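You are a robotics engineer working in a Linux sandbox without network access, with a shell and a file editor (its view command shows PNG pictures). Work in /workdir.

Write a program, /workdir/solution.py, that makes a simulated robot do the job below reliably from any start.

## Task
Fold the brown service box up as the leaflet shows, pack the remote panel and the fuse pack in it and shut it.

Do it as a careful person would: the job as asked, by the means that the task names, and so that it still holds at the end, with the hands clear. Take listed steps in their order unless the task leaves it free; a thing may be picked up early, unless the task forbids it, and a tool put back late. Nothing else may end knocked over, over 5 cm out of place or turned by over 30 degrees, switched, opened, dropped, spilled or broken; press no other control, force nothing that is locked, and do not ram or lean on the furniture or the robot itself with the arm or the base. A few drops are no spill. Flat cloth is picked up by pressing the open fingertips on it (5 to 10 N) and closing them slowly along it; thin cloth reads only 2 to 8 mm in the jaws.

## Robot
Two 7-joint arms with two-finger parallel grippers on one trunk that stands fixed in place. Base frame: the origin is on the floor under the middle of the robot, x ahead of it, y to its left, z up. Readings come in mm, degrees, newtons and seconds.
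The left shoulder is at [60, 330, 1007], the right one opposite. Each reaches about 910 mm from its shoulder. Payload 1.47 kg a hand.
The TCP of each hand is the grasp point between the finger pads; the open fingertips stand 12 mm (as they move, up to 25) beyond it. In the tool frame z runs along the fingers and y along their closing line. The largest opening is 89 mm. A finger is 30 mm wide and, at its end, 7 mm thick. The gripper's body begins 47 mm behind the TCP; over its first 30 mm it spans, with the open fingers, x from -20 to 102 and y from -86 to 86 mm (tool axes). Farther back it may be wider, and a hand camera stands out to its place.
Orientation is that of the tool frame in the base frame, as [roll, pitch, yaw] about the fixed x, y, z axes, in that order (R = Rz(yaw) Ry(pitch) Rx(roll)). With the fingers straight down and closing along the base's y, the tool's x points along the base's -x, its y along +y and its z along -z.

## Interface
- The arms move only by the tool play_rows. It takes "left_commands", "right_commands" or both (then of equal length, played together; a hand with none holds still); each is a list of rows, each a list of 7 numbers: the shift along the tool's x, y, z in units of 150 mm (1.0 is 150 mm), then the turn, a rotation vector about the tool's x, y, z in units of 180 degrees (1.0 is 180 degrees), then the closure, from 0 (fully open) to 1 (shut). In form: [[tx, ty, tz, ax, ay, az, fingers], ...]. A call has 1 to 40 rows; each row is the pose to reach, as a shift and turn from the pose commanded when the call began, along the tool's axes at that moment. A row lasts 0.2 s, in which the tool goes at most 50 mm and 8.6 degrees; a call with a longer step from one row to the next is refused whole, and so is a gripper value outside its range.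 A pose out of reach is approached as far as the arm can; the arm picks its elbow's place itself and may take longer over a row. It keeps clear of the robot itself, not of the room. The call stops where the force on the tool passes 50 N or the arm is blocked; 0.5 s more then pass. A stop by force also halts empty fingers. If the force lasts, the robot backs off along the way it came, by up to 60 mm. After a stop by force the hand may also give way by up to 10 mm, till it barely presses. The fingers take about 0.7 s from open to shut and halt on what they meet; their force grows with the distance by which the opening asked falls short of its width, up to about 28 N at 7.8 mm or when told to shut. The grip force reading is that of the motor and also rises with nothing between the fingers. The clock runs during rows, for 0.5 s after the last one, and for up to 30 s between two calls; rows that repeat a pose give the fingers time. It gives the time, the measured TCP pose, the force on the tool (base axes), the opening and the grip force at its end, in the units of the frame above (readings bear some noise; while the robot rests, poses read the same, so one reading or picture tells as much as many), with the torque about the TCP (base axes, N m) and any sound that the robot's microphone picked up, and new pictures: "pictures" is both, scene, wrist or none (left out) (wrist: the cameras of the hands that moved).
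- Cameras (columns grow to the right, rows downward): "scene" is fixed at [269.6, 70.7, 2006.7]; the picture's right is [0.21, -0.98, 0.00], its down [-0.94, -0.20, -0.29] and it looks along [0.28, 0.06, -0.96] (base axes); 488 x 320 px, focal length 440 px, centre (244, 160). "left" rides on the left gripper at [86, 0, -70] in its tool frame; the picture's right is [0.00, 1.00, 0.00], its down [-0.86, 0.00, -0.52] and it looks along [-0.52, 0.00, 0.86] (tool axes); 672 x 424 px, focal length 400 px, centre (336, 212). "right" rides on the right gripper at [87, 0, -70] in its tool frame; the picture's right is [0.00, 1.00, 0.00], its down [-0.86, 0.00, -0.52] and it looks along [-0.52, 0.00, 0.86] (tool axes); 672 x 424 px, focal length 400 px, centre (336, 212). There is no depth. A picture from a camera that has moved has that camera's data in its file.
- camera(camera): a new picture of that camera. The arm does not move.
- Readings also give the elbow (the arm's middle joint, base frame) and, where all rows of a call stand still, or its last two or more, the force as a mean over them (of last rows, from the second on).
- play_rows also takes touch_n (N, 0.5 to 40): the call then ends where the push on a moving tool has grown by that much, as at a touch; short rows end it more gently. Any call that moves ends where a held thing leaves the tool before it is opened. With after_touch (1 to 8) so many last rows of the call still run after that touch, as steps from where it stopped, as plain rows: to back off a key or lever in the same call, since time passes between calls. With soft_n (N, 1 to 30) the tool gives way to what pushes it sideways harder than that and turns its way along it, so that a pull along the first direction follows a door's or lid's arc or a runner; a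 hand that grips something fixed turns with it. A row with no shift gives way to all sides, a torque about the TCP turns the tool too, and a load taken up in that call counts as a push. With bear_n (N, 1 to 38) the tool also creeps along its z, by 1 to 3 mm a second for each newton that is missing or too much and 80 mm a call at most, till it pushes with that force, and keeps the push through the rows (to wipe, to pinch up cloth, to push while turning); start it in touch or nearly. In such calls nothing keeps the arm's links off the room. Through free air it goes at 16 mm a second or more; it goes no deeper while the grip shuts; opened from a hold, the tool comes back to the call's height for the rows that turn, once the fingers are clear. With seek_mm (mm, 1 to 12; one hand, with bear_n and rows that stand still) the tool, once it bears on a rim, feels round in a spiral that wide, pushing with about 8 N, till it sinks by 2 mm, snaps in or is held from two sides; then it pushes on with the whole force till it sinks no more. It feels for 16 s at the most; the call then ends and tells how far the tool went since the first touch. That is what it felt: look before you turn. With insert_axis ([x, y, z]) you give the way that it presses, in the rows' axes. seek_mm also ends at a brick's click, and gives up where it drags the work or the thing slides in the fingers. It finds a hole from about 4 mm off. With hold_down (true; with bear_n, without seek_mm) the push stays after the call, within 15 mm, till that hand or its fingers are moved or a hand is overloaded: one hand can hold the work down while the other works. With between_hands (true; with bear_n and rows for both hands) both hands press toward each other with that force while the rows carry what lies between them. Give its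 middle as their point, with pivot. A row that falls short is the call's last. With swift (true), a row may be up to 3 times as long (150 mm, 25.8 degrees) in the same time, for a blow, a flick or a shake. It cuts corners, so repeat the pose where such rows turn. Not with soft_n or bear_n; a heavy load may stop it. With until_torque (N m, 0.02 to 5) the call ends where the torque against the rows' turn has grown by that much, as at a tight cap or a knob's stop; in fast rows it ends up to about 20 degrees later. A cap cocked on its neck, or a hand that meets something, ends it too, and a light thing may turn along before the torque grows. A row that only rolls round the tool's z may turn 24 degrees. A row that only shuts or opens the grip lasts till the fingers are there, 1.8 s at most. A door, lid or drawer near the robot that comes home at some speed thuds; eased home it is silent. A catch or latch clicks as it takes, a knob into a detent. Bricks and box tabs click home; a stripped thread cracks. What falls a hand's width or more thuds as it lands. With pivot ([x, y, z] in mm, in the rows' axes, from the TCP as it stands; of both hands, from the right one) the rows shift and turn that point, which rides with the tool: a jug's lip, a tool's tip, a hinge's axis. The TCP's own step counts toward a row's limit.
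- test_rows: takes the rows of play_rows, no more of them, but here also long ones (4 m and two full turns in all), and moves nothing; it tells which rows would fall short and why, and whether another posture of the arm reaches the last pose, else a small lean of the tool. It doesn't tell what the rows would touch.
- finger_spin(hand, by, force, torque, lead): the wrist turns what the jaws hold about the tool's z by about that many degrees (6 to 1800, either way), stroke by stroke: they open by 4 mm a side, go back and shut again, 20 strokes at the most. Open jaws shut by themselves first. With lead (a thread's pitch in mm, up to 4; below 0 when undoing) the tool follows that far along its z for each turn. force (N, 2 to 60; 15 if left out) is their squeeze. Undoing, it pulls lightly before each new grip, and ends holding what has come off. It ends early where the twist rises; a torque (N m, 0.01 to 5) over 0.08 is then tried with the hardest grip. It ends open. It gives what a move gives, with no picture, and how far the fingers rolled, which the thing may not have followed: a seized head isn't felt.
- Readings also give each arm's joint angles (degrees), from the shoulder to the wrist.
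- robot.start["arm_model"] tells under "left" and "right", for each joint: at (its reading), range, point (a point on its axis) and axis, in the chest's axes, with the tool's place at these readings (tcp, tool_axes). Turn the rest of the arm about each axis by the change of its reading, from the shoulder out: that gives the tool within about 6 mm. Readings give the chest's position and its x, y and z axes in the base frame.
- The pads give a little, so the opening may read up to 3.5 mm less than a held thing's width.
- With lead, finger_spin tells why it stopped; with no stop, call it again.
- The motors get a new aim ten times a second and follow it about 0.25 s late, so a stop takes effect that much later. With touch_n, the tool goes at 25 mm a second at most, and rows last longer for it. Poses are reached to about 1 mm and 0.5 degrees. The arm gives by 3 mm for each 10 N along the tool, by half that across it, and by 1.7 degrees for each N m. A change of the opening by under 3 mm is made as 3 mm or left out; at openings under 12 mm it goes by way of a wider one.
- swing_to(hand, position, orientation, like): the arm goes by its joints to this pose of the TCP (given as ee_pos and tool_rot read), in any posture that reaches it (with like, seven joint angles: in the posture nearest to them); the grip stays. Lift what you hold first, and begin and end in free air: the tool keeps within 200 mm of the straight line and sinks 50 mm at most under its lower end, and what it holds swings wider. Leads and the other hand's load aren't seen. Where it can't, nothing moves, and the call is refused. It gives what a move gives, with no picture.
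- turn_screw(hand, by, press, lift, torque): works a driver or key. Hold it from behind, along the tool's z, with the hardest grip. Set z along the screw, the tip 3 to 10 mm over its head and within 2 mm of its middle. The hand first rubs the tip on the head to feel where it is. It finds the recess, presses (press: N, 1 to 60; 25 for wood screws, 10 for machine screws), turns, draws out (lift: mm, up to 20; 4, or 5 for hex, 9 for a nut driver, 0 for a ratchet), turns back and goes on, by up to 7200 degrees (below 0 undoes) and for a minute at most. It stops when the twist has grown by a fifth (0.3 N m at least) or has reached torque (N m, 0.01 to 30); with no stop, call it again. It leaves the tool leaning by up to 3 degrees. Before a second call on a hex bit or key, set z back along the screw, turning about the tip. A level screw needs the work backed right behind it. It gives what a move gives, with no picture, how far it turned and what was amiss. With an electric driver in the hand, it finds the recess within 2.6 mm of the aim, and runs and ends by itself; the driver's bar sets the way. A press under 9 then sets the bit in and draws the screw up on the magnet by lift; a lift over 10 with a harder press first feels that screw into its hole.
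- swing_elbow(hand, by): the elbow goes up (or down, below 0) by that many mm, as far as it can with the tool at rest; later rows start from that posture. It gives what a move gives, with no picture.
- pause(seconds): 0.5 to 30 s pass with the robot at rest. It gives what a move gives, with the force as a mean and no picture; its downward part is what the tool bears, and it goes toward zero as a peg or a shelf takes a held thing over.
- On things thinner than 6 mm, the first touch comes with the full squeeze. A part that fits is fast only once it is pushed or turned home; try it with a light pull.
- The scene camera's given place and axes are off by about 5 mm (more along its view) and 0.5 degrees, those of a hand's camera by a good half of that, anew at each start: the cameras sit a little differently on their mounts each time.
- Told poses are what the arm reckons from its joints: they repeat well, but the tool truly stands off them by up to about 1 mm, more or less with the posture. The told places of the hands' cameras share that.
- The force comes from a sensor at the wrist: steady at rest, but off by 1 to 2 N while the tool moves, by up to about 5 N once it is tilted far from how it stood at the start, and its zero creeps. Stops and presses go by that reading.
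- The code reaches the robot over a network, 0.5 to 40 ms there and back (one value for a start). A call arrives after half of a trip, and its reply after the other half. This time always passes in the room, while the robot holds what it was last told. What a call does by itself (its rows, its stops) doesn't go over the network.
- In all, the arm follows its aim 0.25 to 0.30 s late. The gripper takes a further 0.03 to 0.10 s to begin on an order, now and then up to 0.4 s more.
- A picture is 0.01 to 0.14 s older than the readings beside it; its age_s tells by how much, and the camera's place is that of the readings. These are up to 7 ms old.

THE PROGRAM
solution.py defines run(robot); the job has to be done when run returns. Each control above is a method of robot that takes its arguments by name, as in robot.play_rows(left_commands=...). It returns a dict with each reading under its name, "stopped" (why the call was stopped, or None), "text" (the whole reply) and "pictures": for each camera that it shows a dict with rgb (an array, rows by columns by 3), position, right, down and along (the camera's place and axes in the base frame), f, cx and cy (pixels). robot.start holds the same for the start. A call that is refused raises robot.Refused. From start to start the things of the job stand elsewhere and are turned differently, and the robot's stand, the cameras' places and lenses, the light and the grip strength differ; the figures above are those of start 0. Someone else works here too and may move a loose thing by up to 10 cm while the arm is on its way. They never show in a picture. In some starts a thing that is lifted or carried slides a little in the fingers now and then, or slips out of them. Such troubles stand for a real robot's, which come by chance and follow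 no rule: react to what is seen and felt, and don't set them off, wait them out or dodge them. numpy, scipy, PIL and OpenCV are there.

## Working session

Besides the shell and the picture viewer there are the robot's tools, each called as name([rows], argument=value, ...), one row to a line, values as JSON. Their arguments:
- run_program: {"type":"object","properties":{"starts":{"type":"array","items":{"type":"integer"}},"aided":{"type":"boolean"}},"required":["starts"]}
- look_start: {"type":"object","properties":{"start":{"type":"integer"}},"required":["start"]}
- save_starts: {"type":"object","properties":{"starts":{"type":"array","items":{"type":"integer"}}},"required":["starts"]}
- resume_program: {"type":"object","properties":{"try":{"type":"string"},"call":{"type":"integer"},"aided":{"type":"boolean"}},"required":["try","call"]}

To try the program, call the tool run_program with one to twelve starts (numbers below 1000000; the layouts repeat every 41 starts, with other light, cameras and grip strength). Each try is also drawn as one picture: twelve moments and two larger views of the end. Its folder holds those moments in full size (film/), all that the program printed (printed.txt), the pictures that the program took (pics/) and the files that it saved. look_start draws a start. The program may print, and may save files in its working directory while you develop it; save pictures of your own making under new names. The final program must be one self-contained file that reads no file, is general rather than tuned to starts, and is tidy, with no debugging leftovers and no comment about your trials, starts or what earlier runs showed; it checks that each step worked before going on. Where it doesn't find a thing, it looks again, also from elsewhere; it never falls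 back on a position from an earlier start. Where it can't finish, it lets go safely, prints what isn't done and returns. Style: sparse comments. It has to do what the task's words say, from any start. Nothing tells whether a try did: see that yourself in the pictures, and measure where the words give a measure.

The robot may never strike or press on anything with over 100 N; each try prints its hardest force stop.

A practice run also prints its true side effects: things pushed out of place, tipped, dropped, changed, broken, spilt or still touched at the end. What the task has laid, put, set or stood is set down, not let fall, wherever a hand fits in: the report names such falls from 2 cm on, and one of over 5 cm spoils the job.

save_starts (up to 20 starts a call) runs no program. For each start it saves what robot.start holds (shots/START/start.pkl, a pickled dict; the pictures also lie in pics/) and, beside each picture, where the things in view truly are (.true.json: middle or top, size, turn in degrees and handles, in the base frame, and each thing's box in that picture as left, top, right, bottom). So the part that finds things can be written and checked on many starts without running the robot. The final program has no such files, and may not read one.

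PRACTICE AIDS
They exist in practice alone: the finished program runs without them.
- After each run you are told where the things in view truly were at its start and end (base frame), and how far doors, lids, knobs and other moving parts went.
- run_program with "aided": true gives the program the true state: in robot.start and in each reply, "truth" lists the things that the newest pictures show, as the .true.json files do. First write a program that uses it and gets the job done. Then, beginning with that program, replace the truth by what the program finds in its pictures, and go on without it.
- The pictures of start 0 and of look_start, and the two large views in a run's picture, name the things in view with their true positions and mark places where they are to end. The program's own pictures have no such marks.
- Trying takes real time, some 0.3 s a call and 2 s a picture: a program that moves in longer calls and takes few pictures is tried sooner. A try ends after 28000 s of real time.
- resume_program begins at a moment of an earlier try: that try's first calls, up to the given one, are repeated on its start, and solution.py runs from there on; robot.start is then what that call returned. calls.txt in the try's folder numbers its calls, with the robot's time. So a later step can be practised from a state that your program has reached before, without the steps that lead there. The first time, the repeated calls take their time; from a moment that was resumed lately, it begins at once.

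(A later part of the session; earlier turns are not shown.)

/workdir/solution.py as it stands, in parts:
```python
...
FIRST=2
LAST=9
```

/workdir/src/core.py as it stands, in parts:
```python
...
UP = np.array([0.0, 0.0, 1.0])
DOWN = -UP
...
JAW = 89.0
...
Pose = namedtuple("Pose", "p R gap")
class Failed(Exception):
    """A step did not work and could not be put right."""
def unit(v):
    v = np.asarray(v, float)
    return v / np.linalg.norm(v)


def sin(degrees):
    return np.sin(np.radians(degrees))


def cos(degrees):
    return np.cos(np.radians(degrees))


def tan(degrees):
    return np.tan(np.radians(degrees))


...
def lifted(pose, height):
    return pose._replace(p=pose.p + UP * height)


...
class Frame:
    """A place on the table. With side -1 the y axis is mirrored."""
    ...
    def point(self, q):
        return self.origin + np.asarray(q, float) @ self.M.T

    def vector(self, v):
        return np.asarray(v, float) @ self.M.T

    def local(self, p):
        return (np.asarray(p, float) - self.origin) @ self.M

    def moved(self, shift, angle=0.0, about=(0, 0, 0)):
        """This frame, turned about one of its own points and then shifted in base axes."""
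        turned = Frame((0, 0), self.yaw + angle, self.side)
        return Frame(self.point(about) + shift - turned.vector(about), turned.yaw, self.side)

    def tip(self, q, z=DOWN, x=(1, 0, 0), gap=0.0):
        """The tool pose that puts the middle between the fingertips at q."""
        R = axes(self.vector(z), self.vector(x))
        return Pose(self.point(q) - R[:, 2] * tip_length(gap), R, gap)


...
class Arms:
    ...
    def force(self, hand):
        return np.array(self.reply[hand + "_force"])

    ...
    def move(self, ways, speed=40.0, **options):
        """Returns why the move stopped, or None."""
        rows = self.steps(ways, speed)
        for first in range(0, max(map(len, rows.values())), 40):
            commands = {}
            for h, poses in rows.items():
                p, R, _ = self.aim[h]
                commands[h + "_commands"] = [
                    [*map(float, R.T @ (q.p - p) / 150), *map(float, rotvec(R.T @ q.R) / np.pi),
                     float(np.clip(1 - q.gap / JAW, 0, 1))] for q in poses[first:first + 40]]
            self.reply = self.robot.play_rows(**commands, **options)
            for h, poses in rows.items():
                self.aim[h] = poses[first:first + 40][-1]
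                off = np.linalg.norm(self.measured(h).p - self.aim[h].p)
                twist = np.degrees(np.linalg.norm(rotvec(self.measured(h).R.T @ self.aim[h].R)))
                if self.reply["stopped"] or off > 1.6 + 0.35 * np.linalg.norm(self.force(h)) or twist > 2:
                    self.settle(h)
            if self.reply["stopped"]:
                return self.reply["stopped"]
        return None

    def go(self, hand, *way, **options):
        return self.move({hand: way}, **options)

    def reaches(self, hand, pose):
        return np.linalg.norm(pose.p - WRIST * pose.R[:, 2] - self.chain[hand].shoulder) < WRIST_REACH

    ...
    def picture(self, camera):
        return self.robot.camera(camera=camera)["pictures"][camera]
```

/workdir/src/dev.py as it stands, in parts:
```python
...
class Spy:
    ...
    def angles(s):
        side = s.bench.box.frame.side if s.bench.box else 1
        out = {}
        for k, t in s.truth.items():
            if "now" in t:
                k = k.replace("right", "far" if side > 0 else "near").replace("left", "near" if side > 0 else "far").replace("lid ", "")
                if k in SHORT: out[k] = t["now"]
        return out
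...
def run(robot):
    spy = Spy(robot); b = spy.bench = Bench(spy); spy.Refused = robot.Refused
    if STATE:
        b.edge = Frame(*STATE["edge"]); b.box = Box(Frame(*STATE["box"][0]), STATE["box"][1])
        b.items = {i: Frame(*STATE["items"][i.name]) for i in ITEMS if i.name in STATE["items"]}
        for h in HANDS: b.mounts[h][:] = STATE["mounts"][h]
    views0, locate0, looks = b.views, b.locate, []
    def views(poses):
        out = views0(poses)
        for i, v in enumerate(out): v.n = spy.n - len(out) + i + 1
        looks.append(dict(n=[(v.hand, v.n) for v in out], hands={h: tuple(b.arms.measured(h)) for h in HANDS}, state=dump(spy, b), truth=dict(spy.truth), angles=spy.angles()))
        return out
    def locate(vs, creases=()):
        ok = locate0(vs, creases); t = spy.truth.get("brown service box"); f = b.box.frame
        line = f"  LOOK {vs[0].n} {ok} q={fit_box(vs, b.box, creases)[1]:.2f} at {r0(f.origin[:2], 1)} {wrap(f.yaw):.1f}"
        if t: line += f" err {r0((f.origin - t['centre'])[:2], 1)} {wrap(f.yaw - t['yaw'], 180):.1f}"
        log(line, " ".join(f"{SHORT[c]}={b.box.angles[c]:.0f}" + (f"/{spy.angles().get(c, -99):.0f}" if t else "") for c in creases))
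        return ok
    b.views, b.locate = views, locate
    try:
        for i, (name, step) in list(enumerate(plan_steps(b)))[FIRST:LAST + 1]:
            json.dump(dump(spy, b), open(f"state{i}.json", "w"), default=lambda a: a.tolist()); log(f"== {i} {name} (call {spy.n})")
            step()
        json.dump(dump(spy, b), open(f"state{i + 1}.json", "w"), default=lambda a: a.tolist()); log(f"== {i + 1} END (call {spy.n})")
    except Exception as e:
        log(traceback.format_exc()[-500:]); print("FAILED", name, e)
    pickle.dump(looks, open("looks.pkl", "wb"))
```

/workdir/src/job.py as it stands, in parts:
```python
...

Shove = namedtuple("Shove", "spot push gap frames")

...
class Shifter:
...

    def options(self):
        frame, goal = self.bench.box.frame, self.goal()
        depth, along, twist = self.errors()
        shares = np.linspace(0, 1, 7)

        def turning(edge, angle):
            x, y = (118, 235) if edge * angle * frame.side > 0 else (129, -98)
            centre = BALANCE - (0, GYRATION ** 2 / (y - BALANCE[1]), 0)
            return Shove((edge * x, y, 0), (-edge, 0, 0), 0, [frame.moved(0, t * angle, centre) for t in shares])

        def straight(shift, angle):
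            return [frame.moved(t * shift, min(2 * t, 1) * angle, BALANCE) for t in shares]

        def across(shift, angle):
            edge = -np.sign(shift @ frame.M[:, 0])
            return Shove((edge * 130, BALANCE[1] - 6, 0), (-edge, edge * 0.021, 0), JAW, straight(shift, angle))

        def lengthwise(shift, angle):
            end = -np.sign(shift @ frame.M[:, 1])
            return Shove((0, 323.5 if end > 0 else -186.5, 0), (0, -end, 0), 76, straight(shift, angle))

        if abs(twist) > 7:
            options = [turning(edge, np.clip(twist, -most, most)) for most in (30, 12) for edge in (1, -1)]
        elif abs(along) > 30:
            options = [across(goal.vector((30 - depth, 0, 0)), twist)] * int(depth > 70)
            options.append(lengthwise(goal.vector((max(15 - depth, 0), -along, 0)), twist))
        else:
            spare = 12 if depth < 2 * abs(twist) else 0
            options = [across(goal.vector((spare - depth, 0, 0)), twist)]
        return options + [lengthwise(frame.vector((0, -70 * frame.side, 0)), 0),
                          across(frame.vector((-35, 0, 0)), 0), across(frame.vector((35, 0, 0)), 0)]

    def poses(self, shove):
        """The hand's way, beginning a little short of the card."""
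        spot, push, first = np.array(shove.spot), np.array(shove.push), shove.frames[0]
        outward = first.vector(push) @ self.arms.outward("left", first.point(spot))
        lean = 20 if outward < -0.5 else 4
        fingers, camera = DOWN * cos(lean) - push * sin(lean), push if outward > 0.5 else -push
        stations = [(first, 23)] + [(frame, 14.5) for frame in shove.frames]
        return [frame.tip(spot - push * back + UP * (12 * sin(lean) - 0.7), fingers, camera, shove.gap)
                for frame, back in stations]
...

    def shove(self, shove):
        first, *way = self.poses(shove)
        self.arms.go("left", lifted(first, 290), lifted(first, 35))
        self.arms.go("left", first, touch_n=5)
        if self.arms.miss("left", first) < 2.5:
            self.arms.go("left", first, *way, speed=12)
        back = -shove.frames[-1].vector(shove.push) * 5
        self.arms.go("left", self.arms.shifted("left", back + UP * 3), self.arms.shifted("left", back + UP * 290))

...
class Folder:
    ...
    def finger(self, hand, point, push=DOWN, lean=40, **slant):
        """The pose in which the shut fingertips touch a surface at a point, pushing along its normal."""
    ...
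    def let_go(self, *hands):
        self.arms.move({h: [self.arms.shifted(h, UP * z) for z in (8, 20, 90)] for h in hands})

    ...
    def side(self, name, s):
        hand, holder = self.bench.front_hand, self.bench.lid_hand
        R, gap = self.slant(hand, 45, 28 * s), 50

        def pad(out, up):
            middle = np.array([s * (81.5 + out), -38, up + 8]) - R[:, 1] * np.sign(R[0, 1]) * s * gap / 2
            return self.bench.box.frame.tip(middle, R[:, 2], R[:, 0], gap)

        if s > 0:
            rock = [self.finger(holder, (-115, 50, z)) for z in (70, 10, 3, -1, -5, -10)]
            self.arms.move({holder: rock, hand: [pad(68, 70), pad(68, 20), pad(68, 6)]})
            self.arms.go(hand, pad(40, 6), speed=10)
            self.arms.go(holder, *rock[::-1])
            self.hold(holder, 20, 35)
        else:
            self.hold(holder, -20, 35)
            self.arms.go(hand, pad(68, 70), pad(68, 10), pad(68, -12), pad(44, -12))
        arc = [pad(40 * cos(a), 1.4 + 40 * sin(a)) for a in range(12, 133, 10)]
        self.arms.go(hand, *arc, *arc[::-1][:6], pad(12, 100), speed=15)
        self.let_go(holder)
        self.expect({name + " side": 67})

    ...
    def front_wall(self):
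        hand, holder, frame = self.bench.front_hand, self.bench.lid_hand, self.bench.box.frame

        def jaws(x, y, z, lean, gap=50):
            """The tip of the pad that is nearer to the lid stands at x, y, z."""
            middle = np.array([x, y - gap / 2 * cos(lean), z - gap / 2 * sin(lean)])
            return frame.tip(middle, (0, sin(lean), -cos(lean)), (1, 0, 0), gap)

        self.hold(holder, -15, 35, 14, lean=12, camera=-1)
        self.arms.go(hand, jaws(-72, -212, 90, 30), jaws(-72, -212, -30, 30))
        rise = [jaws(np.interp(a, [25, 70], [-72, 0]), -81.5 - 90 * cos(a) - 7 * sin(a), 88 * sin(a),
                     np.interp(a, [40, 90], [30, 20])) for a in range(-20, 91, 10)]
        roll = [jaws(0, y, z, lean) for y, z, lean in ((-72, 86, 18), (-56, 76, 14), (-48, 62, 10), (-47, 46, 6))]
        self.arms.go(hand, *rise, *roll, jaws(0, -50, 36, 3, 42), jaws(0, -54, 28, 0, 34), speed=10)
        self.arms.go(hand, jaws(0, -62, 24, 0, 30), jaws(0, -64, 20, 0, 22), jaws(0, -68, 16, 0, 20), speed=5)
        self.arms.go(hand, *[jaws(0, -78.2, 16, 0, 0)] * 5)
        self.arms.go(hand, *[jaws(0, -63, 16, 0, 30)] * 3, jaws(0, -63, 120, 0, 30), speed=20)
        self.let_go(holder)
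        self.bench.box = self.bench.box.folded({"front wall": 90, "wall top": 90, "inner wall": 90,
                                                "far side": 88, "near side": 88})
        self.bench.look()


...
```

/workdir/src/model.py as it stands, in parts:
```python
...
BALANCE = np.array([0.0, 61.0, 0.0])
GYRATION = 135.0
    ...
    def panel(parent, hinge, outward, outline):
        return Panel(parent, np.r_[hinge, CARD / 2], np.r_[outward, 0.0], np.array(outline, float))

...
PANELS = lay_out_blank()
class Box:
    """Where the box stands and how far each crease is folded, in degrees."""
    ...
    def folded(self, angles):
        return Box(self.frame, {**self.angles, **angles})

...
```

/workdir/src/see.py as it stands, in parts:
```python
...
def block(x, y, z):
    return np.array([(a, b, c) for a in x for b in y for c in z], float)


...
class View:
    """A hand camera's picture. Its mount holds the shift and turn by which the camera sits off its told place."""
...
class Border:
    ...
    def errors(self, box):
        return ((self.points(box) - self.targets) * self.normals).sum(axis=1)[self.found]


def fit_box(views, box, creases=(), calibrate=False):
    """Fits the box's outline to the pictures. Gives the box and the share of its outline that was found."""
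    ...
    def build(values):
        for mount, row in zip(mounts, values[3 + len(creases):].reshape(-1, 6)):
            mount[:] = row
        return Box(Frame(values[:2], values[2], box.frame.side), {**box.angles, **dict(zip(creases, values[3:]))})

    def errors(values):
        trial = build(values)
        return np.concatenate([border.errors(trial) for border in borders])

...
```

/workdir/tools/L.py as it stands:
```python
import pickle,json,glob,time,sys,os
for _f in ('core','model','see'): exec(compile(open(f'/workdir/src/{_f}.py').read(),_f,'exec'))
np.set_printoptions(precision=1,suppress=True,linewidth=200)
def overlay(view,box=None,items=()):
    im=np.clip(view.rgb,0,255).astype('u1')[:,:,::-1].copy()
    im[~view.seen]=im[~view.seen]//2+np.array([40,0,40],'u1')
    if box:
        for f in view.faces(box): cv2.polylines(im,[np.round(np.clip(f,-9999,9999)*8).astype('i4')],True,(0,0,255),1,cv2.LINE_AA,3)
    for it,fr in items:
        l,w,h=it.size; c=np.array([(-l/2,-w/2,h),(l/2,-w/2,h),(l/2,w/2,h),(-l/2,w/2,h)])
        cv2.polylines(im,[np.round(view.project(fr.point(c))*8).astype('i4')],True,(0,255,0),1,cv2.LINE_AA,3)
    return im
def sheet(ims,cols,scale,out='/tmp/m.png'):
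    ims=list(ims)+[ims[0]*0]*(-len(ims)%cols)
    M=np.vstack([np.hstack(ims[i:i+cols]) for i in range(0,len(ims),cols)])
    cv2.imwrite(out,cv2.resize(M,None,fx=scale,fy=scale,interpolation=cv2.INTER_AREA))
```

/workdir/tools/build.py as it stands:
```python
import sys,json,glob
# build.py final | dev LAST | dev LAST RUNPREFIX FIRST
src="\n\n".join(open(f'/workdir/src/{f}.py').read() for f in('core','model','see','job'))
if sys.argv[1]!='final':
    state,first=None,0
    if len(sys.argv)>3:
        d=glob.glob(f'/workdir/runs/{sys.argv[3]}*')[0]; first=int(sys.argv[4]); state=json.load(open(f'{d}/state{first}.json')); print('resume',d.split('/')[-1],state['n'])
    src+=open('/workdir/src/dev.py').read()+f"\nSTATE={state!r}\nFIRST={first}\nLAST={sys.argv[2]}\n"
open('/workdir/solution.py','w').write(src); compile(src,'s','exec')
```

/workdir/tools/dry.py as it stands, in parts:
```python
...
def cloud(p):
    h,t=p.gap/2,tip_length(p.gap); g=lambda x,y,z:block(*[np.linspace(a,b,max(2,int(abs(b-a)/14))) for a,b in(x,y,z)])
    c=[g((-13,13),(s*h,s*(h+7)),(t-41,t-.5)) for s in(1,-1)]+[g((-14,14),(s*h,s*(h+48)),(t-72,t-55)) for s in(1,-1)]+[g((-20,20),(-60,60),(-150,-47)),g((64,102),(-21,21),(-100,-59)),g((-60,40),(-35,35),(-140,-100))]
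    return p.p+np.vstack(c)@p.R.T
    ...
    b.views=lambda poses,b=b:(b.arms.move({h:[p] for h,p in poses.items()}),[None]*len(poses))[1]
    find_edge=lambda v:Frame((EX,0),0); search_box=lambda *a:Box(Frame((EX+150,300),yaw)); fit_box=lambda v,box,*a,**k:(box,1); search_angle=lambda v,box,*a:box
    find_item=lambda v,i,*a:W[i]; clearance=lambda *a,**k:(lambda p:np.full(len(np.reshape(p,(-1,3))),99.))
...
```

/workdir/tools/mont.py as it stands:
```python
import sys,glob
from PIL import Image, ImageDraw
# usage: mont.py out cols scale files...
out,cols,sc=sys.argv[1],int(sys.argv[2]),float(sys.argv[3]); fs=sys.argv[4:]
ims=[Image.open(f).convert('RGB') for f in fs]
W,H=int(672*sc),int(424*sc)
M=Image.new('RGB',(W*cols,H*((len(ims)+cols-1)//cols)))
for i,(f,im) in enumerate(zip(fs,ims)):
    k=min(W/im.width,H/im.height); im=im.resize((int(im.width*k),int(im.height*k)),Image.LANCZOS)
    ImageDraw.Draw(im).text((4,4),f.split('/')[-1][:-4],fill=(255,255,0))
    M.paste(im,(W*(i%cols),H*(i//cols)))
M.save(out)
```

```bash
cd /workdir && sed -i 's/self.hold(holder, -15, 35, 14, lean=12, camera=-1)/self.hold(holder, -8, 44, 18, lean=18, camera=-1)/' src/job.py && python3 tools/dry.py | cut -c1-30,150- ; python3 tools/build.py dev 9 017 2
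```

```text
490 92 calls 189 s  step:reach/52/4 9:561/25/4
325 92 calls 187 s  step:reach/52/4 9:477/25/4
resume 017_start22 35
```

resume_program(try="017_start22", call=35, aided=true)

```text
start 22: the program ran to its end; ended at 104 s after 20 calls; force stops 0; side effects: none; picture: runs/018_start22/film.png
truly, at the start (base frame, mm): brown service box middle [565.0, 222.0, 741.0], turned 12.0 degrees; remote panel middle [534.0, -176.0, 751.0], turned -175.0 degrees; brown service box inside top [565.0, 223.0, 743.0], turned 12.0 degrees; fuse pack middle [735.0, -196.0, 752.0], turned 164.0 degrees; brown service box left side middle [461.0, 199.0, 741.0], turned to -0.0 degrees (shut 90.0, open 0.0); brown service box left back ear middle [439.0, 302.0, 741.0], turned to 0.0 degrees (shut 90.0, open 0.0); brown service box left front ear middle [485.0, 94.0, 741.0], turned to -0.0 degrees (shut 90.0, open 0.0); brown service box back wall middle [542.0, 325.0, 741.0], turned to -0.0 degrees (shut 90.0, open 0.0); brown service box front wall middle [588.0, 118.0, 741.0], turned to -0.0 degrees (shut 90.0, open 0.0); brown service box left lid wing middle [426.0, 406.0, 741.0], turned to 0.0 degrees (shut 90.0, open 0.0); brown service box wall top middle [594.0, 91.0, 741.0], turned to -0.0 degrees (shut 90.0, open 0.0); brown service box inner wall middle [600.0, 64.0, 741.0], turned to 0.0 degrees (shut 90.0, open 0.0); brown service box lid middle [520.0, 424.0, 741.0], turned to 0.0 degrees (shut 90.0, open 0.0); brown service box right side middle [669.0, 245.0, 741.0], turned to -0.0 degrees (shut 90.0, open 0.0); brown service box right back ear middle [646.0, 348.0, 741.0], turned to 0.0 degrees (shut 90.0, open 0.0); brown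 service box right front ear middle [692.0, 140.0, 741.0], turned to -0.0 degrees (shut 90.0, open 0.0)
truly, at the end (base frame, mm): brown service box middle [504.0, 26.0, 742.0], turned 5.0 degrees; remote panel middle [559.0, -388.0, 751.0], turned 83.0 degrees; brown service box inside top [504.0, 28.0, 743.0], turned 5.0 degrees; fuse pack middle [716.0, -370.0, 752.0], turned 86.0 degrees; brown service box lid flap middle [475.0, 328.0, 742.0], turned to -0.0 degrees (shut 90.0, open 0.0); brown service box lid middle [484.0, 232.0, 742.0], turned to 0.0 degrees (shut 90.0, open 0.0); brown service box left lid wing middle [389.0, 226.0, 742.0], turned to 0.0 degrees (shut 90.0, open 0.0); brown service box right lid wing middle [580.0, 244.0, 742.0], turned to 0.0 degrees (shut 90.0, open 0.0); brown service box back wall middle [494.0, 132.0, 741.0], turned to 0.0 degrees (shut 90.0, open 0.0); brown service box left back ear middle [389.0, 121.0, 741.0], turned to -0.0 degrees (shut 90.0, open 0.0)
truly, parts that move: brown service box left side turns from 90 (shut) to 0 (open) degrees: -0 at the start, -0 to -0 on the way, -0 at the end; brown service box left back ear turns from 90 (shut) to 0 (open) degrees: 0 at the start, 0 to 0 on the way, -0 at the end; brown service box left front ear turns from 90 (shut) to 0 (open) degrees: -0 at the start, -0 to -0 on the way, 0 at the end; brown service box back wall turns from 90 (shut) to 0 (open) degrees: -0 at the start, -0 to -0 on the way, 0 at the end; brown service box front wall turns from 90 (shut) to 0 (open) degrees: -0 at the start, -0 to -0 on the way, -0 at the end; brown service box left lid wing turns from 90 (shut) to 0 (open) degrees: 0 at the start, 0 to 0 on the way, 0 at the end; brown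 service box wall top turns from 90 (shut) to 0 (open) degrees: -0 at the start, -0 to -0 on the way, 0 at the end; brown service box inner wall turns from 90 (shut) to 0 (open) degrees: 0 at the start, 0 to 0 on the way, 0 at the end
solution.py:466: RuntimeWarning: overflow encountered in multiply
  distance = cv2.distanceTransform((~blocked).astype(np.uint8), cv2.DIST_L2, 5) * plan.cell
FAILED bring the box to the edge the flat box could not be brought to the table's edge
```

```bash
cd /workdir && cut -c1-200 $(tools/last)/log.txt | grep -v shove | head -120
```

```text
== 2 bring the box to the edge (call 35)
  LOOK 37 True q=1.00 at 560.6 222.5 12.7 err -4.4 0.5 0.7 
  LOOK 43 True q=1.00 at 556.9 221.9 12.0 err -5.1 0.9 0.0 
  LOOK 49 True q=0.97 at 477.5 217.1 3.7 err -4.5 0.1 -0.3 
  LOOK 55 True q=0.99 at 499.5 27.4 5.6 err -4.5 1.4 0.6 
Traceback (most recent call last):
  File "solution.py", line 1092, in run
    step()
    ~~~~^^
  File "solution.py", line 1003, in <lambda>
    ("bring the box to the edge", lambda: shifter.to_edge(9)),
                                          ~~~~~~~~~~~~~~~^^^
  File "solution.py", line 807, in to_edge
    raise Failed("the flat box could not be brought to the table's edge")
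<run_path>.Failed: the flat box could not be brought to the table's edge
```

```bash
cd /workdir && grep shove $(tools/last)/log.txt | cut -c1-100; python3 -c "
import json;print(json.load(open('runs/018_start22/state2.json'))['edge'])"; ls $(tools/last)/pics | head -8 | xargs; tail -2 $(tools/last)/calls.txt
cat >> tools/L.py <<'E'
def looks(prefix):
    d=glob.glob(f'/workdir/runs/{prefix}*')[0]; out=[]; files=sorted(f for f in glob.glob(d+'/pics/*.png') if not f.split('/')[-1].startswith('000'))
    L=pickle.load(open(d+'/looks.pkl','rb')); files=files[len(files)-sum(len(l['n']) for l in L):]
    for l in L:
        st=l['state']; l['views']=[]
        for h,n in l['n']:
            f=files.pop(0); c=json.load(open(f[:-4]+'.json')); c['rgb']=cv2.imread(f)[:,:,::-1]
            l['views'].append(View(h,c,{k:Pose(*v) for k,v in l['hands'].items()},np.array(st['mounts'][h])))
        l['box']=st['box'] and Box(Frame(*st['box'][0]),st['box'][1]); l['edge']=st['edge'] and Frame(*st['edge']); out.append(l)
    return {l['n'][0][1]:l for l in out}
E
cat > tools/show.py <<'E'
exec(open('/workdir/tools/L.py').read())
# show.py RUN scale raw|fit look-numbers
L=looks(sys.argv[1]); ims=[]
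for n in sys.argv[4:]:
    l=L[int(n.split('.')[0])]; b=l['box']
    if sys.argv[3]=='fit': b=fit_box(l['views'],b,[k for k,a in b.angles.items() if a])[0]
    ims+=[overlay(v,b if sys.argv[3]!='raw' else None) for i,v in enumerate(l['views']) if '.' not in n or int(n[-1])==i]
sheet(ims,min(len(ims),3 if len(ims)%3==0 else 2),float(sys.argv[2]))
E
python3 tools/show.py 018 .6 fit 49 55
```

```text
38 shove l(153 -98 38) g0 
39 shove l(153 -98 3) g0 
40 shove l(109 -115 5) g0 F(2 1 4) 
41 shove l(114 -114 292) g0 
44 shove l(153 56 37) g88 
45 shove l(154 56 3) g89 
46 shove l(78 47 4) g89 F(2 1 2) 
47 shove l(82 46 292) g88 
50 shove l(-1 348 36) g76 
51 shove l(-1 348 1) g76 
52 shove l(-3 148 0) g76 
53 shove l(-3 152 289) g76 
[[429.1154212932318, 0.0, 740.0], 5.5151192476201105, 1]
047_left.json 047_left.png 055_left.json 055_left.png 063_left.json 063_left.png 072_left.json 072_left.png
54 104.3 s play_rows
55 104.4 s camera
```

View /tmp/m.png

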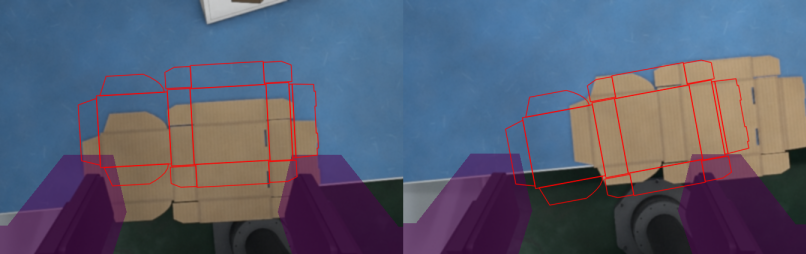

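```bash
cd /workdir && python3 - <<'E'
s=open('src/see.py').read()
s=s.replace("distance = cv2.distanceTransform((~blocked).astype(np.uint8), cv2.DIST_L2, 5) * plan.cell","distance = np.minimum(cv2.distanceTransform((~blocked).astype(np.uint8), cv2.DIST_L2, 5), 999) * plan.cell")
open('src/see.py','w').write(s)
s=open('src/job.py').read()
a=s.index("    def options(self):"); b=s.index("    def shove(self, shove):")
s=s[:a]+'''    def options(self):
        """The pushes that would help, best first, then some that only get the blank out of a tight spot."""
        frame, goal = self.bench.box.frame, self.goal()
        depth, along, twist = self.errors()
        shares = np.linspace(0, 1, 7)

        def turning(edge, angle):
            x, y = (118, 235) if edge * angle * frame.side > 0 else (129, -98)
            centre = BALANCE - (0, GYRATION ** 2 / (y - BALANCE[1]), 0)
            return Shove((edge * x, y, 0), (-edge, 0, 0), 1, [frame.moved(0, t * angle, centre) for t in shares])

        def straight(shift, angle):
            return [frame.moved(t * shift, min(2 * t, 1) * angle, BALANCE) for t in shares]

        def across(shift, angle, fingers):
            edge = -np.sign(shift @ frame.M[:, 0])
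            return Shove((edge * 130, 57, 0), (-edge, -0.02, 0), fingers, straight(shift, angle))

        def lengthwise(shift, angle):
            end = -np.sign(shift @ frame.M[:, 1])
            return Shove((0, 323.5 if end > 0 else -186.5, 0), (0, -end, 0), 2, straight(shift, angle))

        if abs(twist) > 7:
            options = [turning(edge, np.clip(twist, -most, most)) for most in (30, 12) for edge in (1, -1)]
        elif depth > 70:
            options = [across(goal.vector((30 - depth, 0, 0)), twist, 2), across(frame.vector((-45, 0, 0)), 0, 1)]
        elif abs(along) > 30:
            options = [lengthwise(goal.vector((max(20 - depth, 0), -along, 0)), twist)]
        else:
            run_up = 6 * abs(twist) if abs(depth) < 4 * abs(twist) else 0
            options = [across(goal.vector((run_up - depth, 0, 0)), twist, 2)]
        return options + [lengthwise(frame.vector((0, -70 * frame.side, 0)), 0),
                          across(frame.vector((-35, 0, 0)), 0, 1), across(frame.vector((35, 0, 0)), 0, 1)]

    def poses(self, shove):
        """The hand's way, from a little short of the card. The pushing faces stand upright, or they would ride up."""
        spot, push, first = np.array(shove.spot), unit(shove.push), shove.frames[0]
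        outward = first.M.T @ self.arms.outward("left", first.point(spot))
        if shove.fingers == 2:
            gap, lean, camera = 76, 3, push if push @ outward > 0.5 else -push
            middle = spot - 14.7 * push - 0.4 * UP
        else:
            gap, lean, camera = JAW, -5, max(np.cross(push, UP), np.cross(push, DOWN), key=outward.dot)
            middle = spot + 44.3 * push + 3.5 * UP
        stations = [(first, 12)] + [(frame, 0) for frame in shove.frames]
        return [frame.tip(middle - push * back, DOWN - push * tan(lean), camera, gap) for frame, back in stations]

    def is_safe(self, shove, room):
        poses = self.poses(shove)
        hand = poses[0].p + np.vstack([block((-12, 12), (-68, 0, 68), (0,)), (62, 0, 0)]) @ poses[0].R.T
        corners = np.pad(np.vstack([panel.outline for panel in PANELS.values()]), ((0, 0), (0, 1)))
        gaps = [room(frame.point(corners)).min() for frame in shove.frames]
        depth = self.bench.edge.local(shove.frames[-1].point(BALANCE))[0]
        return (room(hand).min() > 12 and min(gaps) > min(gaps[0] - 3, 10) and depth > (65, 40)[shove.fingers - 1]
                and all(self.arms.reaches("left", pose) for pose in poses))

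'''+s[b:]
s=s.replace('"spot push gap frames"','"spot push fingers frames"')
s=s.replace('''            self.arms.go("left", first, *way, speed=12)
''','''            self.arms.go("left", first, *way, speed=12)
            self.bench.box = Box(shove.frames[-1])
''')
open('src/job.py','w').write(s)
E
python3 tools/dry.py | cut -c1-130 ; python3 tools/build.py dev 9 017 2
```

```text
resume 017_start22 35Traceback (most recent call last):
  File "/workdir/tools/dry.py", line 41, in <module>
    for i,(name,step) in enumerate(plan_steps(b)): f.step=i; step()
                                                             ~~~~^^
  File "/workdir/src/job.py", line 392, in <lambda>
    ("bring the box to the edge", lambda: shifter.to_edge(9)),
                                          ~~~~~~~~~~~~~~~^^^
  File "/workdir/src/job.py", line 196, in to_edge
    raise Failed("the flat box could not be brought to the table's edge")
Failed: the flat box could not be brought to the table's edge
```

resume_program(try="017_start22", call=35, aided=true)

```text
start 22: the program ran to its end; ended at 319 s after 99 calls; force stops 0; side effects: none; picture: runs/019_start22/film.png
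truly, at the start (base frame, mm): brown service box middle [565.0, 222.0, 741.0], turned 12.0 degrees; remote panel middle [534.0, -176.0, 751.0], turned -175.0 degrees; brown service box inside top [565.0, 223.0, 743.0], turned 12.0 degrees; fuse pack middle [735.0, -196.0, 752.0], turned 164.0 degrees; brown service box left side middle [461.0, 199.0, 741.0], turned to -0.0 degrees (shut 90.0, open 0.0); brown service box left back ear middle [439.0, 302.0, 741.0], turned to 0.0 degrees (shut 90.0, open 0.0); brown service box left front ear middle [485.0, 94.0, 741.0], turned to -0.0 degrees (shut 90.0, open 0.0); brown service box back wall middle [542.0, 325.0, 741.0], turned to -0.0 degrees (shut 90.0, open 0.0); brown service box front wall middle [588.0, 118.0, 741.0], turned to -0.0 degrees (shut 90.0, open 0.0); brown service box left lid wing middle [426.0, 406.0, 741.0], turned to 0.0 degrees (shut 90.0, open 0.0); brown service box wall top middle [594.0, 91.0, 741.0], turned to -0.0 degrees (shut 90.0, open 0.0); brown service box inner wall middle [600.0, 64.0, 741.0], turned to 0.0 degrees (shut 90.0, open 0.0); brown service box lid middle [520.0, 424.0, 741.0], turned to 0.0 degrees (shut 90.0, open 0.0); brown service box right side middle [669.0, 245.0, 741.0], turned to -0.0 degrees (shut 90.0, open 0.0); brown service box right back ear middle [646.0, 348.0, 741.0], turned to 0.0 degrees (shut 90.0, open 0.0); brown service box right front ear middle [692.0, 140.0, 741.0], turned to -0.0 degrees (shut 90.0, open 0.0)
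truly, at the end (base frame, mm): brown service box middle [478.0, 28.0, 742.0], turned 4.0 degrees; remote panel middle [559.0, -388.0, 751.0], turned 83.0 degrees; brown service box inside top [478.0, 30.0, 743.0], turned 4.0 degrees; fuse pack middle [716.0, -370.0, 752.0], turned 86.0 degrees; brown service box inner wall middle [484.0, -59.0, 812.0], turned to 1.5 degrees (shut 90.0, open 0.0); brown service box wall top middle [485.0, -73.0, 789.0], turned to 55.1 degrees (shut 90.0, open 0.0); brown service box right front ear middle [552.0, -48.0, 778.0], turned to 84.4 degrees (shut 90.0, open 0.0); brown service box front wall middle [484.0, -64.0, 764.0], turned to 64.0 degrees (shut 90.0, open 0.0); brown service box left front ear middle [415.0, -57.0, 777.0], turned to 85.5 degrees (shut 90.0, open 0.0); brown service box lid flap middle [456.0, 331.0, 741.0], turned to -0.0 degrees (shut 90.0, open 0.0); brown service box lid middle [463.0, 235.0, 741.0], turned to 0.0 degrees (shut 90.0, open 0.0); brown service box left lid wing middle [367.0, 231.0, 742.0], turned to 0.0 degrees (shut 90.0, open 0.0); brown service box right lid wing middle [558.0, 245.0, 742.0], turned to 0.0 degrees (shut 90.0, open 0.0); brown service box left back ear middle [402.0, 105.0, 776.0], turned to 82.7 degrees (shut 90.0, open 0.0); brown service box right side middle [572.0, 35.0, 763.0], turned to 58.9 degrees (shut 90.0, open 0.0); brown service box left side middle [384.0, 21.0, 763.0], turned to 60.3 degrees (shut 90.0, open 0.0)
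truly, parts that move: brown service box left side turns from 90 (shut) to 0 (open) degrees: -0 at the start, -4 to 64.1 on the way, 60.3 at the end; brown service box left back ear turns from 90 (shut) to 0 (open) degrees: 0 at the start, 0 to 83 on the way, 82.7 at the end; brown service box left front ear turns from 90 (shut) to 0 (open) degrees: -0 at the start, -0.1 to 156 on the way, 85.5 at the end; brown service box back wall turns from 90 (shut) to 0 (open) degrees: -0 at the start, -0.1 to 0.1 on the way, 0 at the end; brown service box front wall turns from 90 (shut) to 0 (open) degrees: -0 at the start, -0 to 120.2 on the way, 64 at the end; brown service box left lid wing turns from 90 (shut) to 0 (open) degrees: 0 at the start, 0 to 0 on the way, 0 at the end; brown service box wall top turns from 90 (shut) to 0 (open) degrees: -0 at the start, -0 to 107.9 on the way, 55.1 at the end; brown service box inner wall turns from 90 (shut) to 0 (open) degrees: 0 at the start, 0 to 10.2 on the way, 1.5 at the end
```

```bash
cd /workdir && cut -c1-200 $(tools/last)/log.txt | grep -v "shove.*g[0-9]* $" | head -120
```

```text
== 2 bring the box to the edge (call 35)
  LOOK 37 True q=1.00 at 560.7 222.4 12.7 err -4.3 0.4 0.7 
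38 shove l(94 -95 295) g89 left hand out of reach, approached as far as the arm can: row 15 (row 15: the arm is stretched; short by 5.0 mm and 2.0 degrees)
  LOOK 43 True q=1.00 at 556.7 221.5 11.8 err -5.3 0.5 -0.2 
  LOOK 49 True q=0.99 at 478.8 212.6 5.3 err -5.2 0.6 0.3 
52 shove l(-1 152 0) g77 F(1 3 3) 
  LOOK 55 True q=0.95 at 495.6 26.4 5.4 err -6.4 1.4 0.4 
  LOOK 61 True q=0.99 at 466.2 23.7 5.3 err -6.8 0.7 0.3 
62 rest l(68 493 346) g88 
== 3 measure the cameras (call 62)
67 views l(29 139 282) g88 q(59 -12 -54 122 34 68 -96) 
68 straighten l(29 139 282) g88 
70 rest l(68 492 345) g88 
71 views r(4 36 293) g89 q(97 68 -105 72 53 105 74) 
72 straighten r(4 37 292) g89 
78 rest r(-27 -544 346) g89 
== 4 square the box to the edge (call 78)
80 straighten l(-21 63 405) g88 
  LOOK 81 True q=0.99 at 470.2 21.9 5.3 err -2.8 -1.1 0.3 
82 rest l(66 494 346) g88 
== 5 raise the far side (call 82)
83 side l(-111 39 -4) g0 q(135 -43 -116 161 -4 -14 -73) r(127 -37 27) g49 Ns=-4 tilt=11 
84 side r(98 -37 26) g49 Ns=-2 tilt=13 
85 side l(-116 39 78) g0 q(107 -37 -86 164 -6 2 -63) tilt=10 
86 hold l(20 23 17) g0 F(-2 2 12) q(137 -48 -119 137 -10 7 -71) Fs=15 tilt=3 
87 hold l(21 23 13) g0 F(-3 3 15) q(138 -49 -120 137 -10 6 -71) Fs=25 tilt=0 
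88 side r(72 -38 120) g49 Fs=62 
89 let_go l(19 24 97) g0 q(124 -41 -103 138 -7 17 -66) 
90 views l(0 281 262) g88 q(67 -64 -75 134 -6 62 -81) r(1 -154 261) g89 
91 straighten l(0 282 262) g88 
  LOOK 92 True q=0.99 at 468.2 19.7 2.8 err 0.2 -1.3 -0.2 Fs=62/62
== 6 raise the near side (call 93)
94 hold l(-20 24 12) g0 
95 hold l(-20 24 11) g0 F(-5 4 15) 
96 side r(-105 -39 6) g50 F(-5 -0 0) q(-60 -42 107 157 140 59 -170) 
97 side r(-71 -39 120) g50 q(-42 -47 78 155 117 60 -150) Ns=64 
98 let_go l(-20 24 93) g0 
99 views l(0 282 262) g88 r(1 -155 261) g89 q(-75 -14 70 126 66 84 -123) 
100 straighten r(0 -154 262) g89 
  LOOK 101 True q=0.98 at 472.0 19.5 4.6 err 0.0 -1.5 -0.4 Fs=61/62 Ns=62/64
== 7 fold the front ears (call 102)
103 hold l(0 101 12) g0 
104 hold l(0 101 11) g0 F(-4 2 10) 
105 ears r(124 -117 90) g0 
106 ears r(49 -96 89) g0 Fs=49 Ffe=80 
107 ears r(-124 -115 91) g0 
108 ears r(-50 -95 90) g0 Ns=49 Nfe=83 
109 let_go l(-0 102 97) g0 
  LOOK 111 True q=0.99 at 474.5 19.9 5.5 err -0.5 -2.1 -0.5 Fs=49/49 Ffe=73/79 Ns=49/49 Nfe=74/83
== 8 fold the back ears (call 112)
113 hold r(-0 -101 12) g0 
114 hold r(-1 -101 12) g0 F(-4 -1 10) 
115 ears l(124 116 90) g0 
116 ears l(50 95 89) g0 Fbe=80 
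117 ears l(-124 115 88) g0 
118 ears l(-50 95 90) g0 Nbe=83 
119 let_go r(-0 -101 98) g0 
  LOOK 121 True q=0.97 at 476.0 20.1 5.1 err 0.0 -0.9 0.1 Fs=48/49 Ffe=73/79 Fbe=76/80 Ns=49/50 Nfe=74/83 Nbe=78/83
== 9 roll the front wall (call 122)
123 hold l(-7 30 7) g0 
124 hold l(-7 30 5) g0 F(-6 4 18) 
125 front_wall r(-71 -234 -41) g49 F(-3 2 7) 
126 front_wall r(2 -71 40) g44 F(1 -2 4) Ffe=153 fw=119 wt=6 iw=2 Nfe=156 
127 front_wall r(2 -62 35) g38 F(0 6 16) Ns=47 Fs=46 Ffe=151 wt=12 iw=10 Nfe=152 
128 front_wall r(1 -87 14) g34 F(4 -2 11) Ns=58 Fs=57 Ffe=142 fw=69 wt=108 iw=7 Nfe=143 
129 front_wall r(1 -78 16) g34 F(5 -2 10) Ffe=146 fw=79 wt=97 Nfe=147 
130 front_wall r(-4 -79 58) g32 Ffe=95 fw=75 wt=61 iw=2 Nfe=94 stopped in row 7 (right hand): the held thing left the tool; the commanded pose is now the measured one
131 let_go l(-8 30 85) g0 Ffe=111 fw=83 wt=65 Nfe=110 
  LOOK 133 True q=0.87 at 477.8 28.3 4.1 err -0.2 0.3 0.1 fw=76/64 wt=103/55 iw=101/2 Fs=58/59 Ffe=79/84 Fbe=53/80 Ns=58/60 Nfe=64/86 Nbe=50/83
== 10 END (call 134)
```

```bash
cd /workdir
python3 - <<'E'
s=open('src/core.py').read()
s=s.replace('''                if self.reply["stopped"] or off > 1.6 + 0.35 * np.linalg.norm(self.force(h)) or twist > 2:
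''','''                free = np.linalg.norm(self.force(h)) < 4 or f"{h} hand out of reach" in self.reply["text"]
                if self.reply["stopped"] or free and (off > 2 or twist > 2):
''')
open('src/core.py','w').write(s)
s=open('src/dev.py').read()
s=s.replace('''    b.views, b.locate = views, locate
''','''    b.views, b.locate = views, locate
    move0 = b.arms.move
    def move(ways, **k):
        f = sys._getframe(1)
        while f.f_code.co_name in ("move", "go"): f = f.f_back
        every, cams = SNAP.get(f.f_code.co_name, (0, ""))
        if not every or "touch_n" in k or "bear_n" in k: return move0(ways, **k)
        for i in range(0, max(map(len, ways.values())), every):
            r = move0({h: w[i:i + every] or w[-1:] for h, w in ways.items()}, **k); n = spy.n
            for c in cams.split(): cv2.imwrite(f"s{n}{c[0]}.jpg", b.arms.picture(c)["rgb"][:, :, ::-1])
            if r: return r
    b.arms.move = move
''')
open('src/dev.py','w').write(s)
s=open('tools/build.py').read()
s=s.replace('import sys,json,glob','import sys,json,glob,os').replace('\\nLAST=','\\nSNAP={os.environ.get(\'SNAP\',\'dict()\')}\\nLAST=')
open('tools/build.py','w').write(s)
s=open('src/job.py').read()
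s=s.replace('lifted(first, 290), lifted(first, 35)','lifted(first, 220), lifted(first, 35)').replace("back + UP * 290","back + UP * 220")
open('src/job.py','w').write(s)
E
cat > tools/snaps <<'E'
#!/bin/bash
# snaps cols scale names...
d=$(/workdir/tools/last); c=$1; s=$2; shift 2; python3 /workdir/tools/mont.py /tmp/m.png $c $s $(for n in "$@"; do echo $d/s$n.jpg; done)
E
chmod +x tools/snaps; SNAP='dict(front_wall=(2,"right"))' python3 tools/build.py dev 9 019 9
```

```text
resume 019_start22 122
```

resume_program(try="019_start22", call=122, aided=true)

```text
start 22: the program ran to its end; ended at 316 s after 22 calls; force stops 4, the hardest at 84 N; side effects: none; picture: runs/020_start22/film.png
truly, at the start (base frame, mm): brown service box middle [565.0, 222.0, 741.0], turned 12.0 degrees; remote panel middle [534.0, -176.0, 751.0], turned -175.0 degrees; brown service box inside top [565.0, 223.0, 743.0], turned 12.0 degrees; fuse pack middle [735.0, -196.0, 752.0], turned 164.0 degrees; brown service box left side middle [461.0, 199.0, 741.0], turned to -0.0 degrees (shut 90.0, open 0.0); brown service box left back ear middle [439.0, 302.0, 741.0], turned to 0.0 degrees (shut 90.0, open 0.0); brown service box left front ear middle [485.0, 94.0, 741.0], turned to -0.0 degrees (shut 90.0, open 0.0); brown service box back wall middle [542.0, 325.0, 741.0], turned to -0.0 degrees (shut 90.0, open 0.0); brown service box front wall middle [588.0, 118.0, 741.0], turned to -0.0 degrees (shut 90.0, open 0.0); brown service box left lid wing middle [426.0, 406.0, 741.0], turned to 0.0 degrees (shut 90.0, open 0.0); brown service box wall top middle [594.0, 91.0, 741.0], turned to -0.0 degrees (shut 90.0, open 0.0); brown service box inner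 wall middle [600.0, 64.0, 741.0], turned to 0.0 degrees (shut 90.0, open 0.0); brown service box lid middle [520.0, 424.0, 741.0], turned to 0.0 degrees (shut 90.0, open 0.0); brown service box right side middle [669.0, 245.0, 741.0], turned to -0.0 degrees (shut 90.0, open 0.0); brown service box right back ear middle [646.0, 348.0, 741.0], turned to 0.0 degrees (shut 90.0, open 0.0); brown service box right front ear middle [692.0, 140.0, 741.0], turned to -0.0 degrees (shut 90.0, open 0.0)
truly, at the end (base frame, mm): brown service box middle [494.0, 109.0, 742.0], turned 1.0 degrees; remote panel middle [559.0, -388.0, 751.0], turned 83.0 degrees; brown service box inside top [494.0, 111.0, 743.0], turned 1.0 degrees; fuse pack middle [716.0, -370.0, 752.0], turned 86.0 degrees; brown service box left back ear middle [416.0, 190.0, 778.0], turned to 82.3 degrees (shut 90.0, open 0.0); brown service box left lid wing middle [395.0, 318.0, 742.0], turned to 0.0 degrees (shut 90.0, open 0.0); brown service box lid middle [490.0, 317.0, 742.0], turned to 0.0 degrees (shut 90.0, open 0.0); brown service box inner wall middle [497.0, -52.0, 742.0], turned to 0.0 degrees (shut 90.0, open 0.0); brown service box left front ear middle [420.0, 26.0, 779.0], turned to 82.3 degrees (shut 90.0, open 0.0); brown service box back wall middle [492.0, 216.0, 742.0], turned to -0.0 degrees (shut 90.0, open 0.0); brown service box wall top middle [496.0, -25.0, 742.0], turned to 0.0 degrees (shut 90.0, open 0.0); brown service box lid flap middle [489.0, 413.0, 742.0], turned to -0.0 degrees (shut 90.0, open 0.0); brown service box right back ear middle [570.0, 194.0, 778.0], turned to 79.6 degrees (shut 90.0, open 0.0); brown service box front wall middle [496.0, 3.0, 742.0],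 turned to 0.0 degrees (shut 90.0, open 0.0); brown service box right front ear middle [571.0, 27.0, 779.0], turned to 78.7 degrees (shut 90.0, open 0.0); brown service box right lid wing middle [586.0, 322.0, 742.0], turned to 0.0 degrees (shut 90.0, open 0.0)
truly, parts that move: brown service box left side turns from 90 (shut) to 0 (open) degrees: -0 at the start, -4 to 64.1 on the way, 49.9 at the end; brown service box left back ear turns from 90 (shut) to 0 (open) degrees: 0 at the start, 0 to 83 on the way, 82.3 at the end; brown service box left front ear turns from 90 (shut) to 0 (open) degrees: -0 at the start, -0.1 to 83 on the way, 82.3 at the end; brown service box back wall turns from 90 (shut) to 0 (open) degrees: -0 at the start, -0.1 to -0 on the way, -0 at the end; brown service box front wall turns from 90 (shut) to 0 (open) degrees: -0 at the start, -0 to 0.4 on the way, 0 at the end; brown service box left lid wing turns from 90 (shut) to 0 (open) degrees: 0 at the start, 0 to 0 on the way, 0 at the end; brown service box wall top turns from 90 (shut) to 0 (open) degrees: -0 at the start, -0 to 0.1 on the way, 0 at the end; brown service box inner wall turns from 90 (shut) to 0 (open) degrees: 0 at the start, 0 to 0 on the way, 0 at the end
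FAILED roll the front wall the box was not found in the shape expected
```

```bash
cd /workdir && cut -c1-200 $(tools/last)/log.txt
```

```text
== 9 roll the front wall (call 122)
123 hold l(-7 29 8) g0 Nfe=83 Ffe=79 Ns=50 Fs=49 Nbe=83 Fbe=80 
124 hold l(-7 29 5) g0 F(-5 3 17) 
125 front_wall r(-74 -233 -39) g49 stops so far: 1, the hardest at 84 N | stopped in row 18 (right hand): the force on the tool passed its limit at 84 N (the readings are from after the stop); the com
127 front_wall r(-73 -203 -41) g49 stops so far: 2, the hardest at 84 N | stopped in row 5 (right hand): the force on the tool passed its limit at 50 N (the readings are from after the stop); the comm
129 front_wall r(-64 -123 -15) g26 F(-2 -1 3) stops so far: 3, the hardest at 84 N | stopped in row 36 (right hand): the arm was blocked (hand on something outside); the commanded pose is now the meas
131 front_wall r(-64 -120 -15) g26 F(-4 0 3) stops so far: 4, the hardest at 84 N | stopped in row 4 (right hand): the force on the tool passed its limit at 57 N (the readings are from after the stop)
133 front_wall r(-63 -108 -11) g54 F(-4 4 3) stops so far: 5, the hardest at 84 N | stopped in row 5 (right hand): the force on the tool passed its limit at 53 N (the readings are from after the stop)
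135 let_go l(-8 30 97) g0 stops so far: 5, the hardest at 84 N
  LOOK 137 False q=0.34 at 476.0 20.1 5.1 err -18.0 -88.9 4.1 fw=90/0 wt=90/0 iw=90/0 Fs=88/49 Ffe=73/79 Fbe=76/80 Ns=88/50 Nfe=74/82 Nbe=78/82
  LOOK 140 False q=0.31 at 476.0 20.1 5.1 err -18.0 -88.9 4.1 fw=90/0 wt=90/0 iw=90/0 Fs=88/49 Ffe=73/79 Fbe=76/80 Ns=88/50 Nfe=74/82 Nbe=78/82
  LOOK 143 False q=0.26 at 476.0 20.1 5.1 err -18.0 -88.9 4.1 fw=90/0 wt=90/0 iw=90/0 Fs=88/49 Ffe=73/79 Fbe=76/80 Ns=88/50 Nfe=74/82 Nbe=78/82
Traceback (most recent call last):
  File "solution.py", line 1109, in run
    step()
    ~~~~^^
  File "solution.py", line 906, in front_wall
    self.bench.look()
    ~~~~~~~~~~~~~~~^^
  File "solution.py", line 705, in look
    raise Failed("the box was not found in the shape expected")
<run_path>.Failed: the box was not found in the shape expected
```

```bash
cd /workdir
python3 - <<'E'
s=open('src/core.py').read()
s=s.replace('''            if self.reply["stopped"]:
                return self.reply["stopped"]
''','''            if self.reply["stopped"] and not ("touch_n" in options or "left the tool" in self.reply["stopped"]):
                raise Failed(self.reply["stopped"])
            if self.reply["stopped"]:
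                return self.reply["stopped"]
''')
s=s.replace('"""Returns why the move stopped, or None."""','"""Tells of a stop by touch or by a lost load; any other stop fails."""')
open('src/core.py','w').write(s)
s=open('src/job.py').read()
a=s.index("        self.arms.go(hand, jaws(-72, -212, 90, 30)"); b=s.index("        self.let_go(holder)\n        self.bench.box = self.bench.box.folded({\"front wall\"")
s=s[:a]+'''        def swept(x, y, z, radius, angle, lean):
            point = (x, y - radius * cos(angle), z + radius * sin(angle))
            return self.finger(hand, point, (0, sin(angle), cos(angle)), lean)

        under = [self.finger(hand, (-66, y, z), UP, 50) for y, z in ((-200, 90), (-200, 20), (-200, -4), (-176, -4))]
        self.arms.go(hand, *under, speed=25)
        rise = [swept(np.interp(a, [30, 75], [-66, 0]), -81.5, 1.4, 90, a, 50) for a in range(15, 121, 15)]
        over = [swept(0, -57, 44, 36, a, 45) for a in (135, 150, 165, 180, 195, 210)]
        self.arms.go(hand, *rise, *over, speed=12)
        self.arms.go(hand, lifted(over[-1], 60), rise[2], speed=12)
'''+s[b:]
s=s.replace('''folded({"front wall": 90, "wall top": 90, "inner wall": 90,
                                                "far side": 88, "near side": 88})''','''folded({"front wall": 60, "wall top": 45})''')
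open('src/job.py','w').write(s)
s=open('tools/dry.py').read()
s=s.replace("g((-20,20),(-60,60),(-150,-47))","g((-20,38),(-60,60),(-150,-47))").replace("Frame((EX+150,300),yaw)","Frame((EX+120,300),yaw)")
open('tools/dry.py','w').write(s)
E
python3 tools/dry.py | cut -c1-200
```

```text
490 89 calls 183 s  step:reach/hands/table 0:553/375/412 1:651/341/-6 2:728/417/-1 3:648/259/269 4:542/417/352 5:713/29/3 6:529/29/4 7:634/52/4 8:623/52/4 9:529/23/4
325 89 calls 180 s  step:reach/hands/table 0:553/375/359 1:501/318/-6 2:584/417/-1 3:596/277/268 4:498/419/339 5:536/29/3 6:401/29/4 7:444/52/4 8:544/52/4 9:477/23/4
```

```bash
cd /workdir && sed -n 3,7p runs/019*/log.txt | cut -c1-90; SNAP='dict(front_wall=(2,"left"))' python3 tools/build.py dev 9 019 9
```

```text
38 shove l(94 -95 295) g89 left hand out of reach, approached as far as the arm can: row 1
39 shove l(97 -97 4) g89 
40 shove l(49 -106 5) g89 
41 shove l(89 -98 293) g89 
  LOOK 43 True q=1.00 at 556.7 221.5 11.8 err -5.3 0.5 -0.2 
resume 019_start22 122
```

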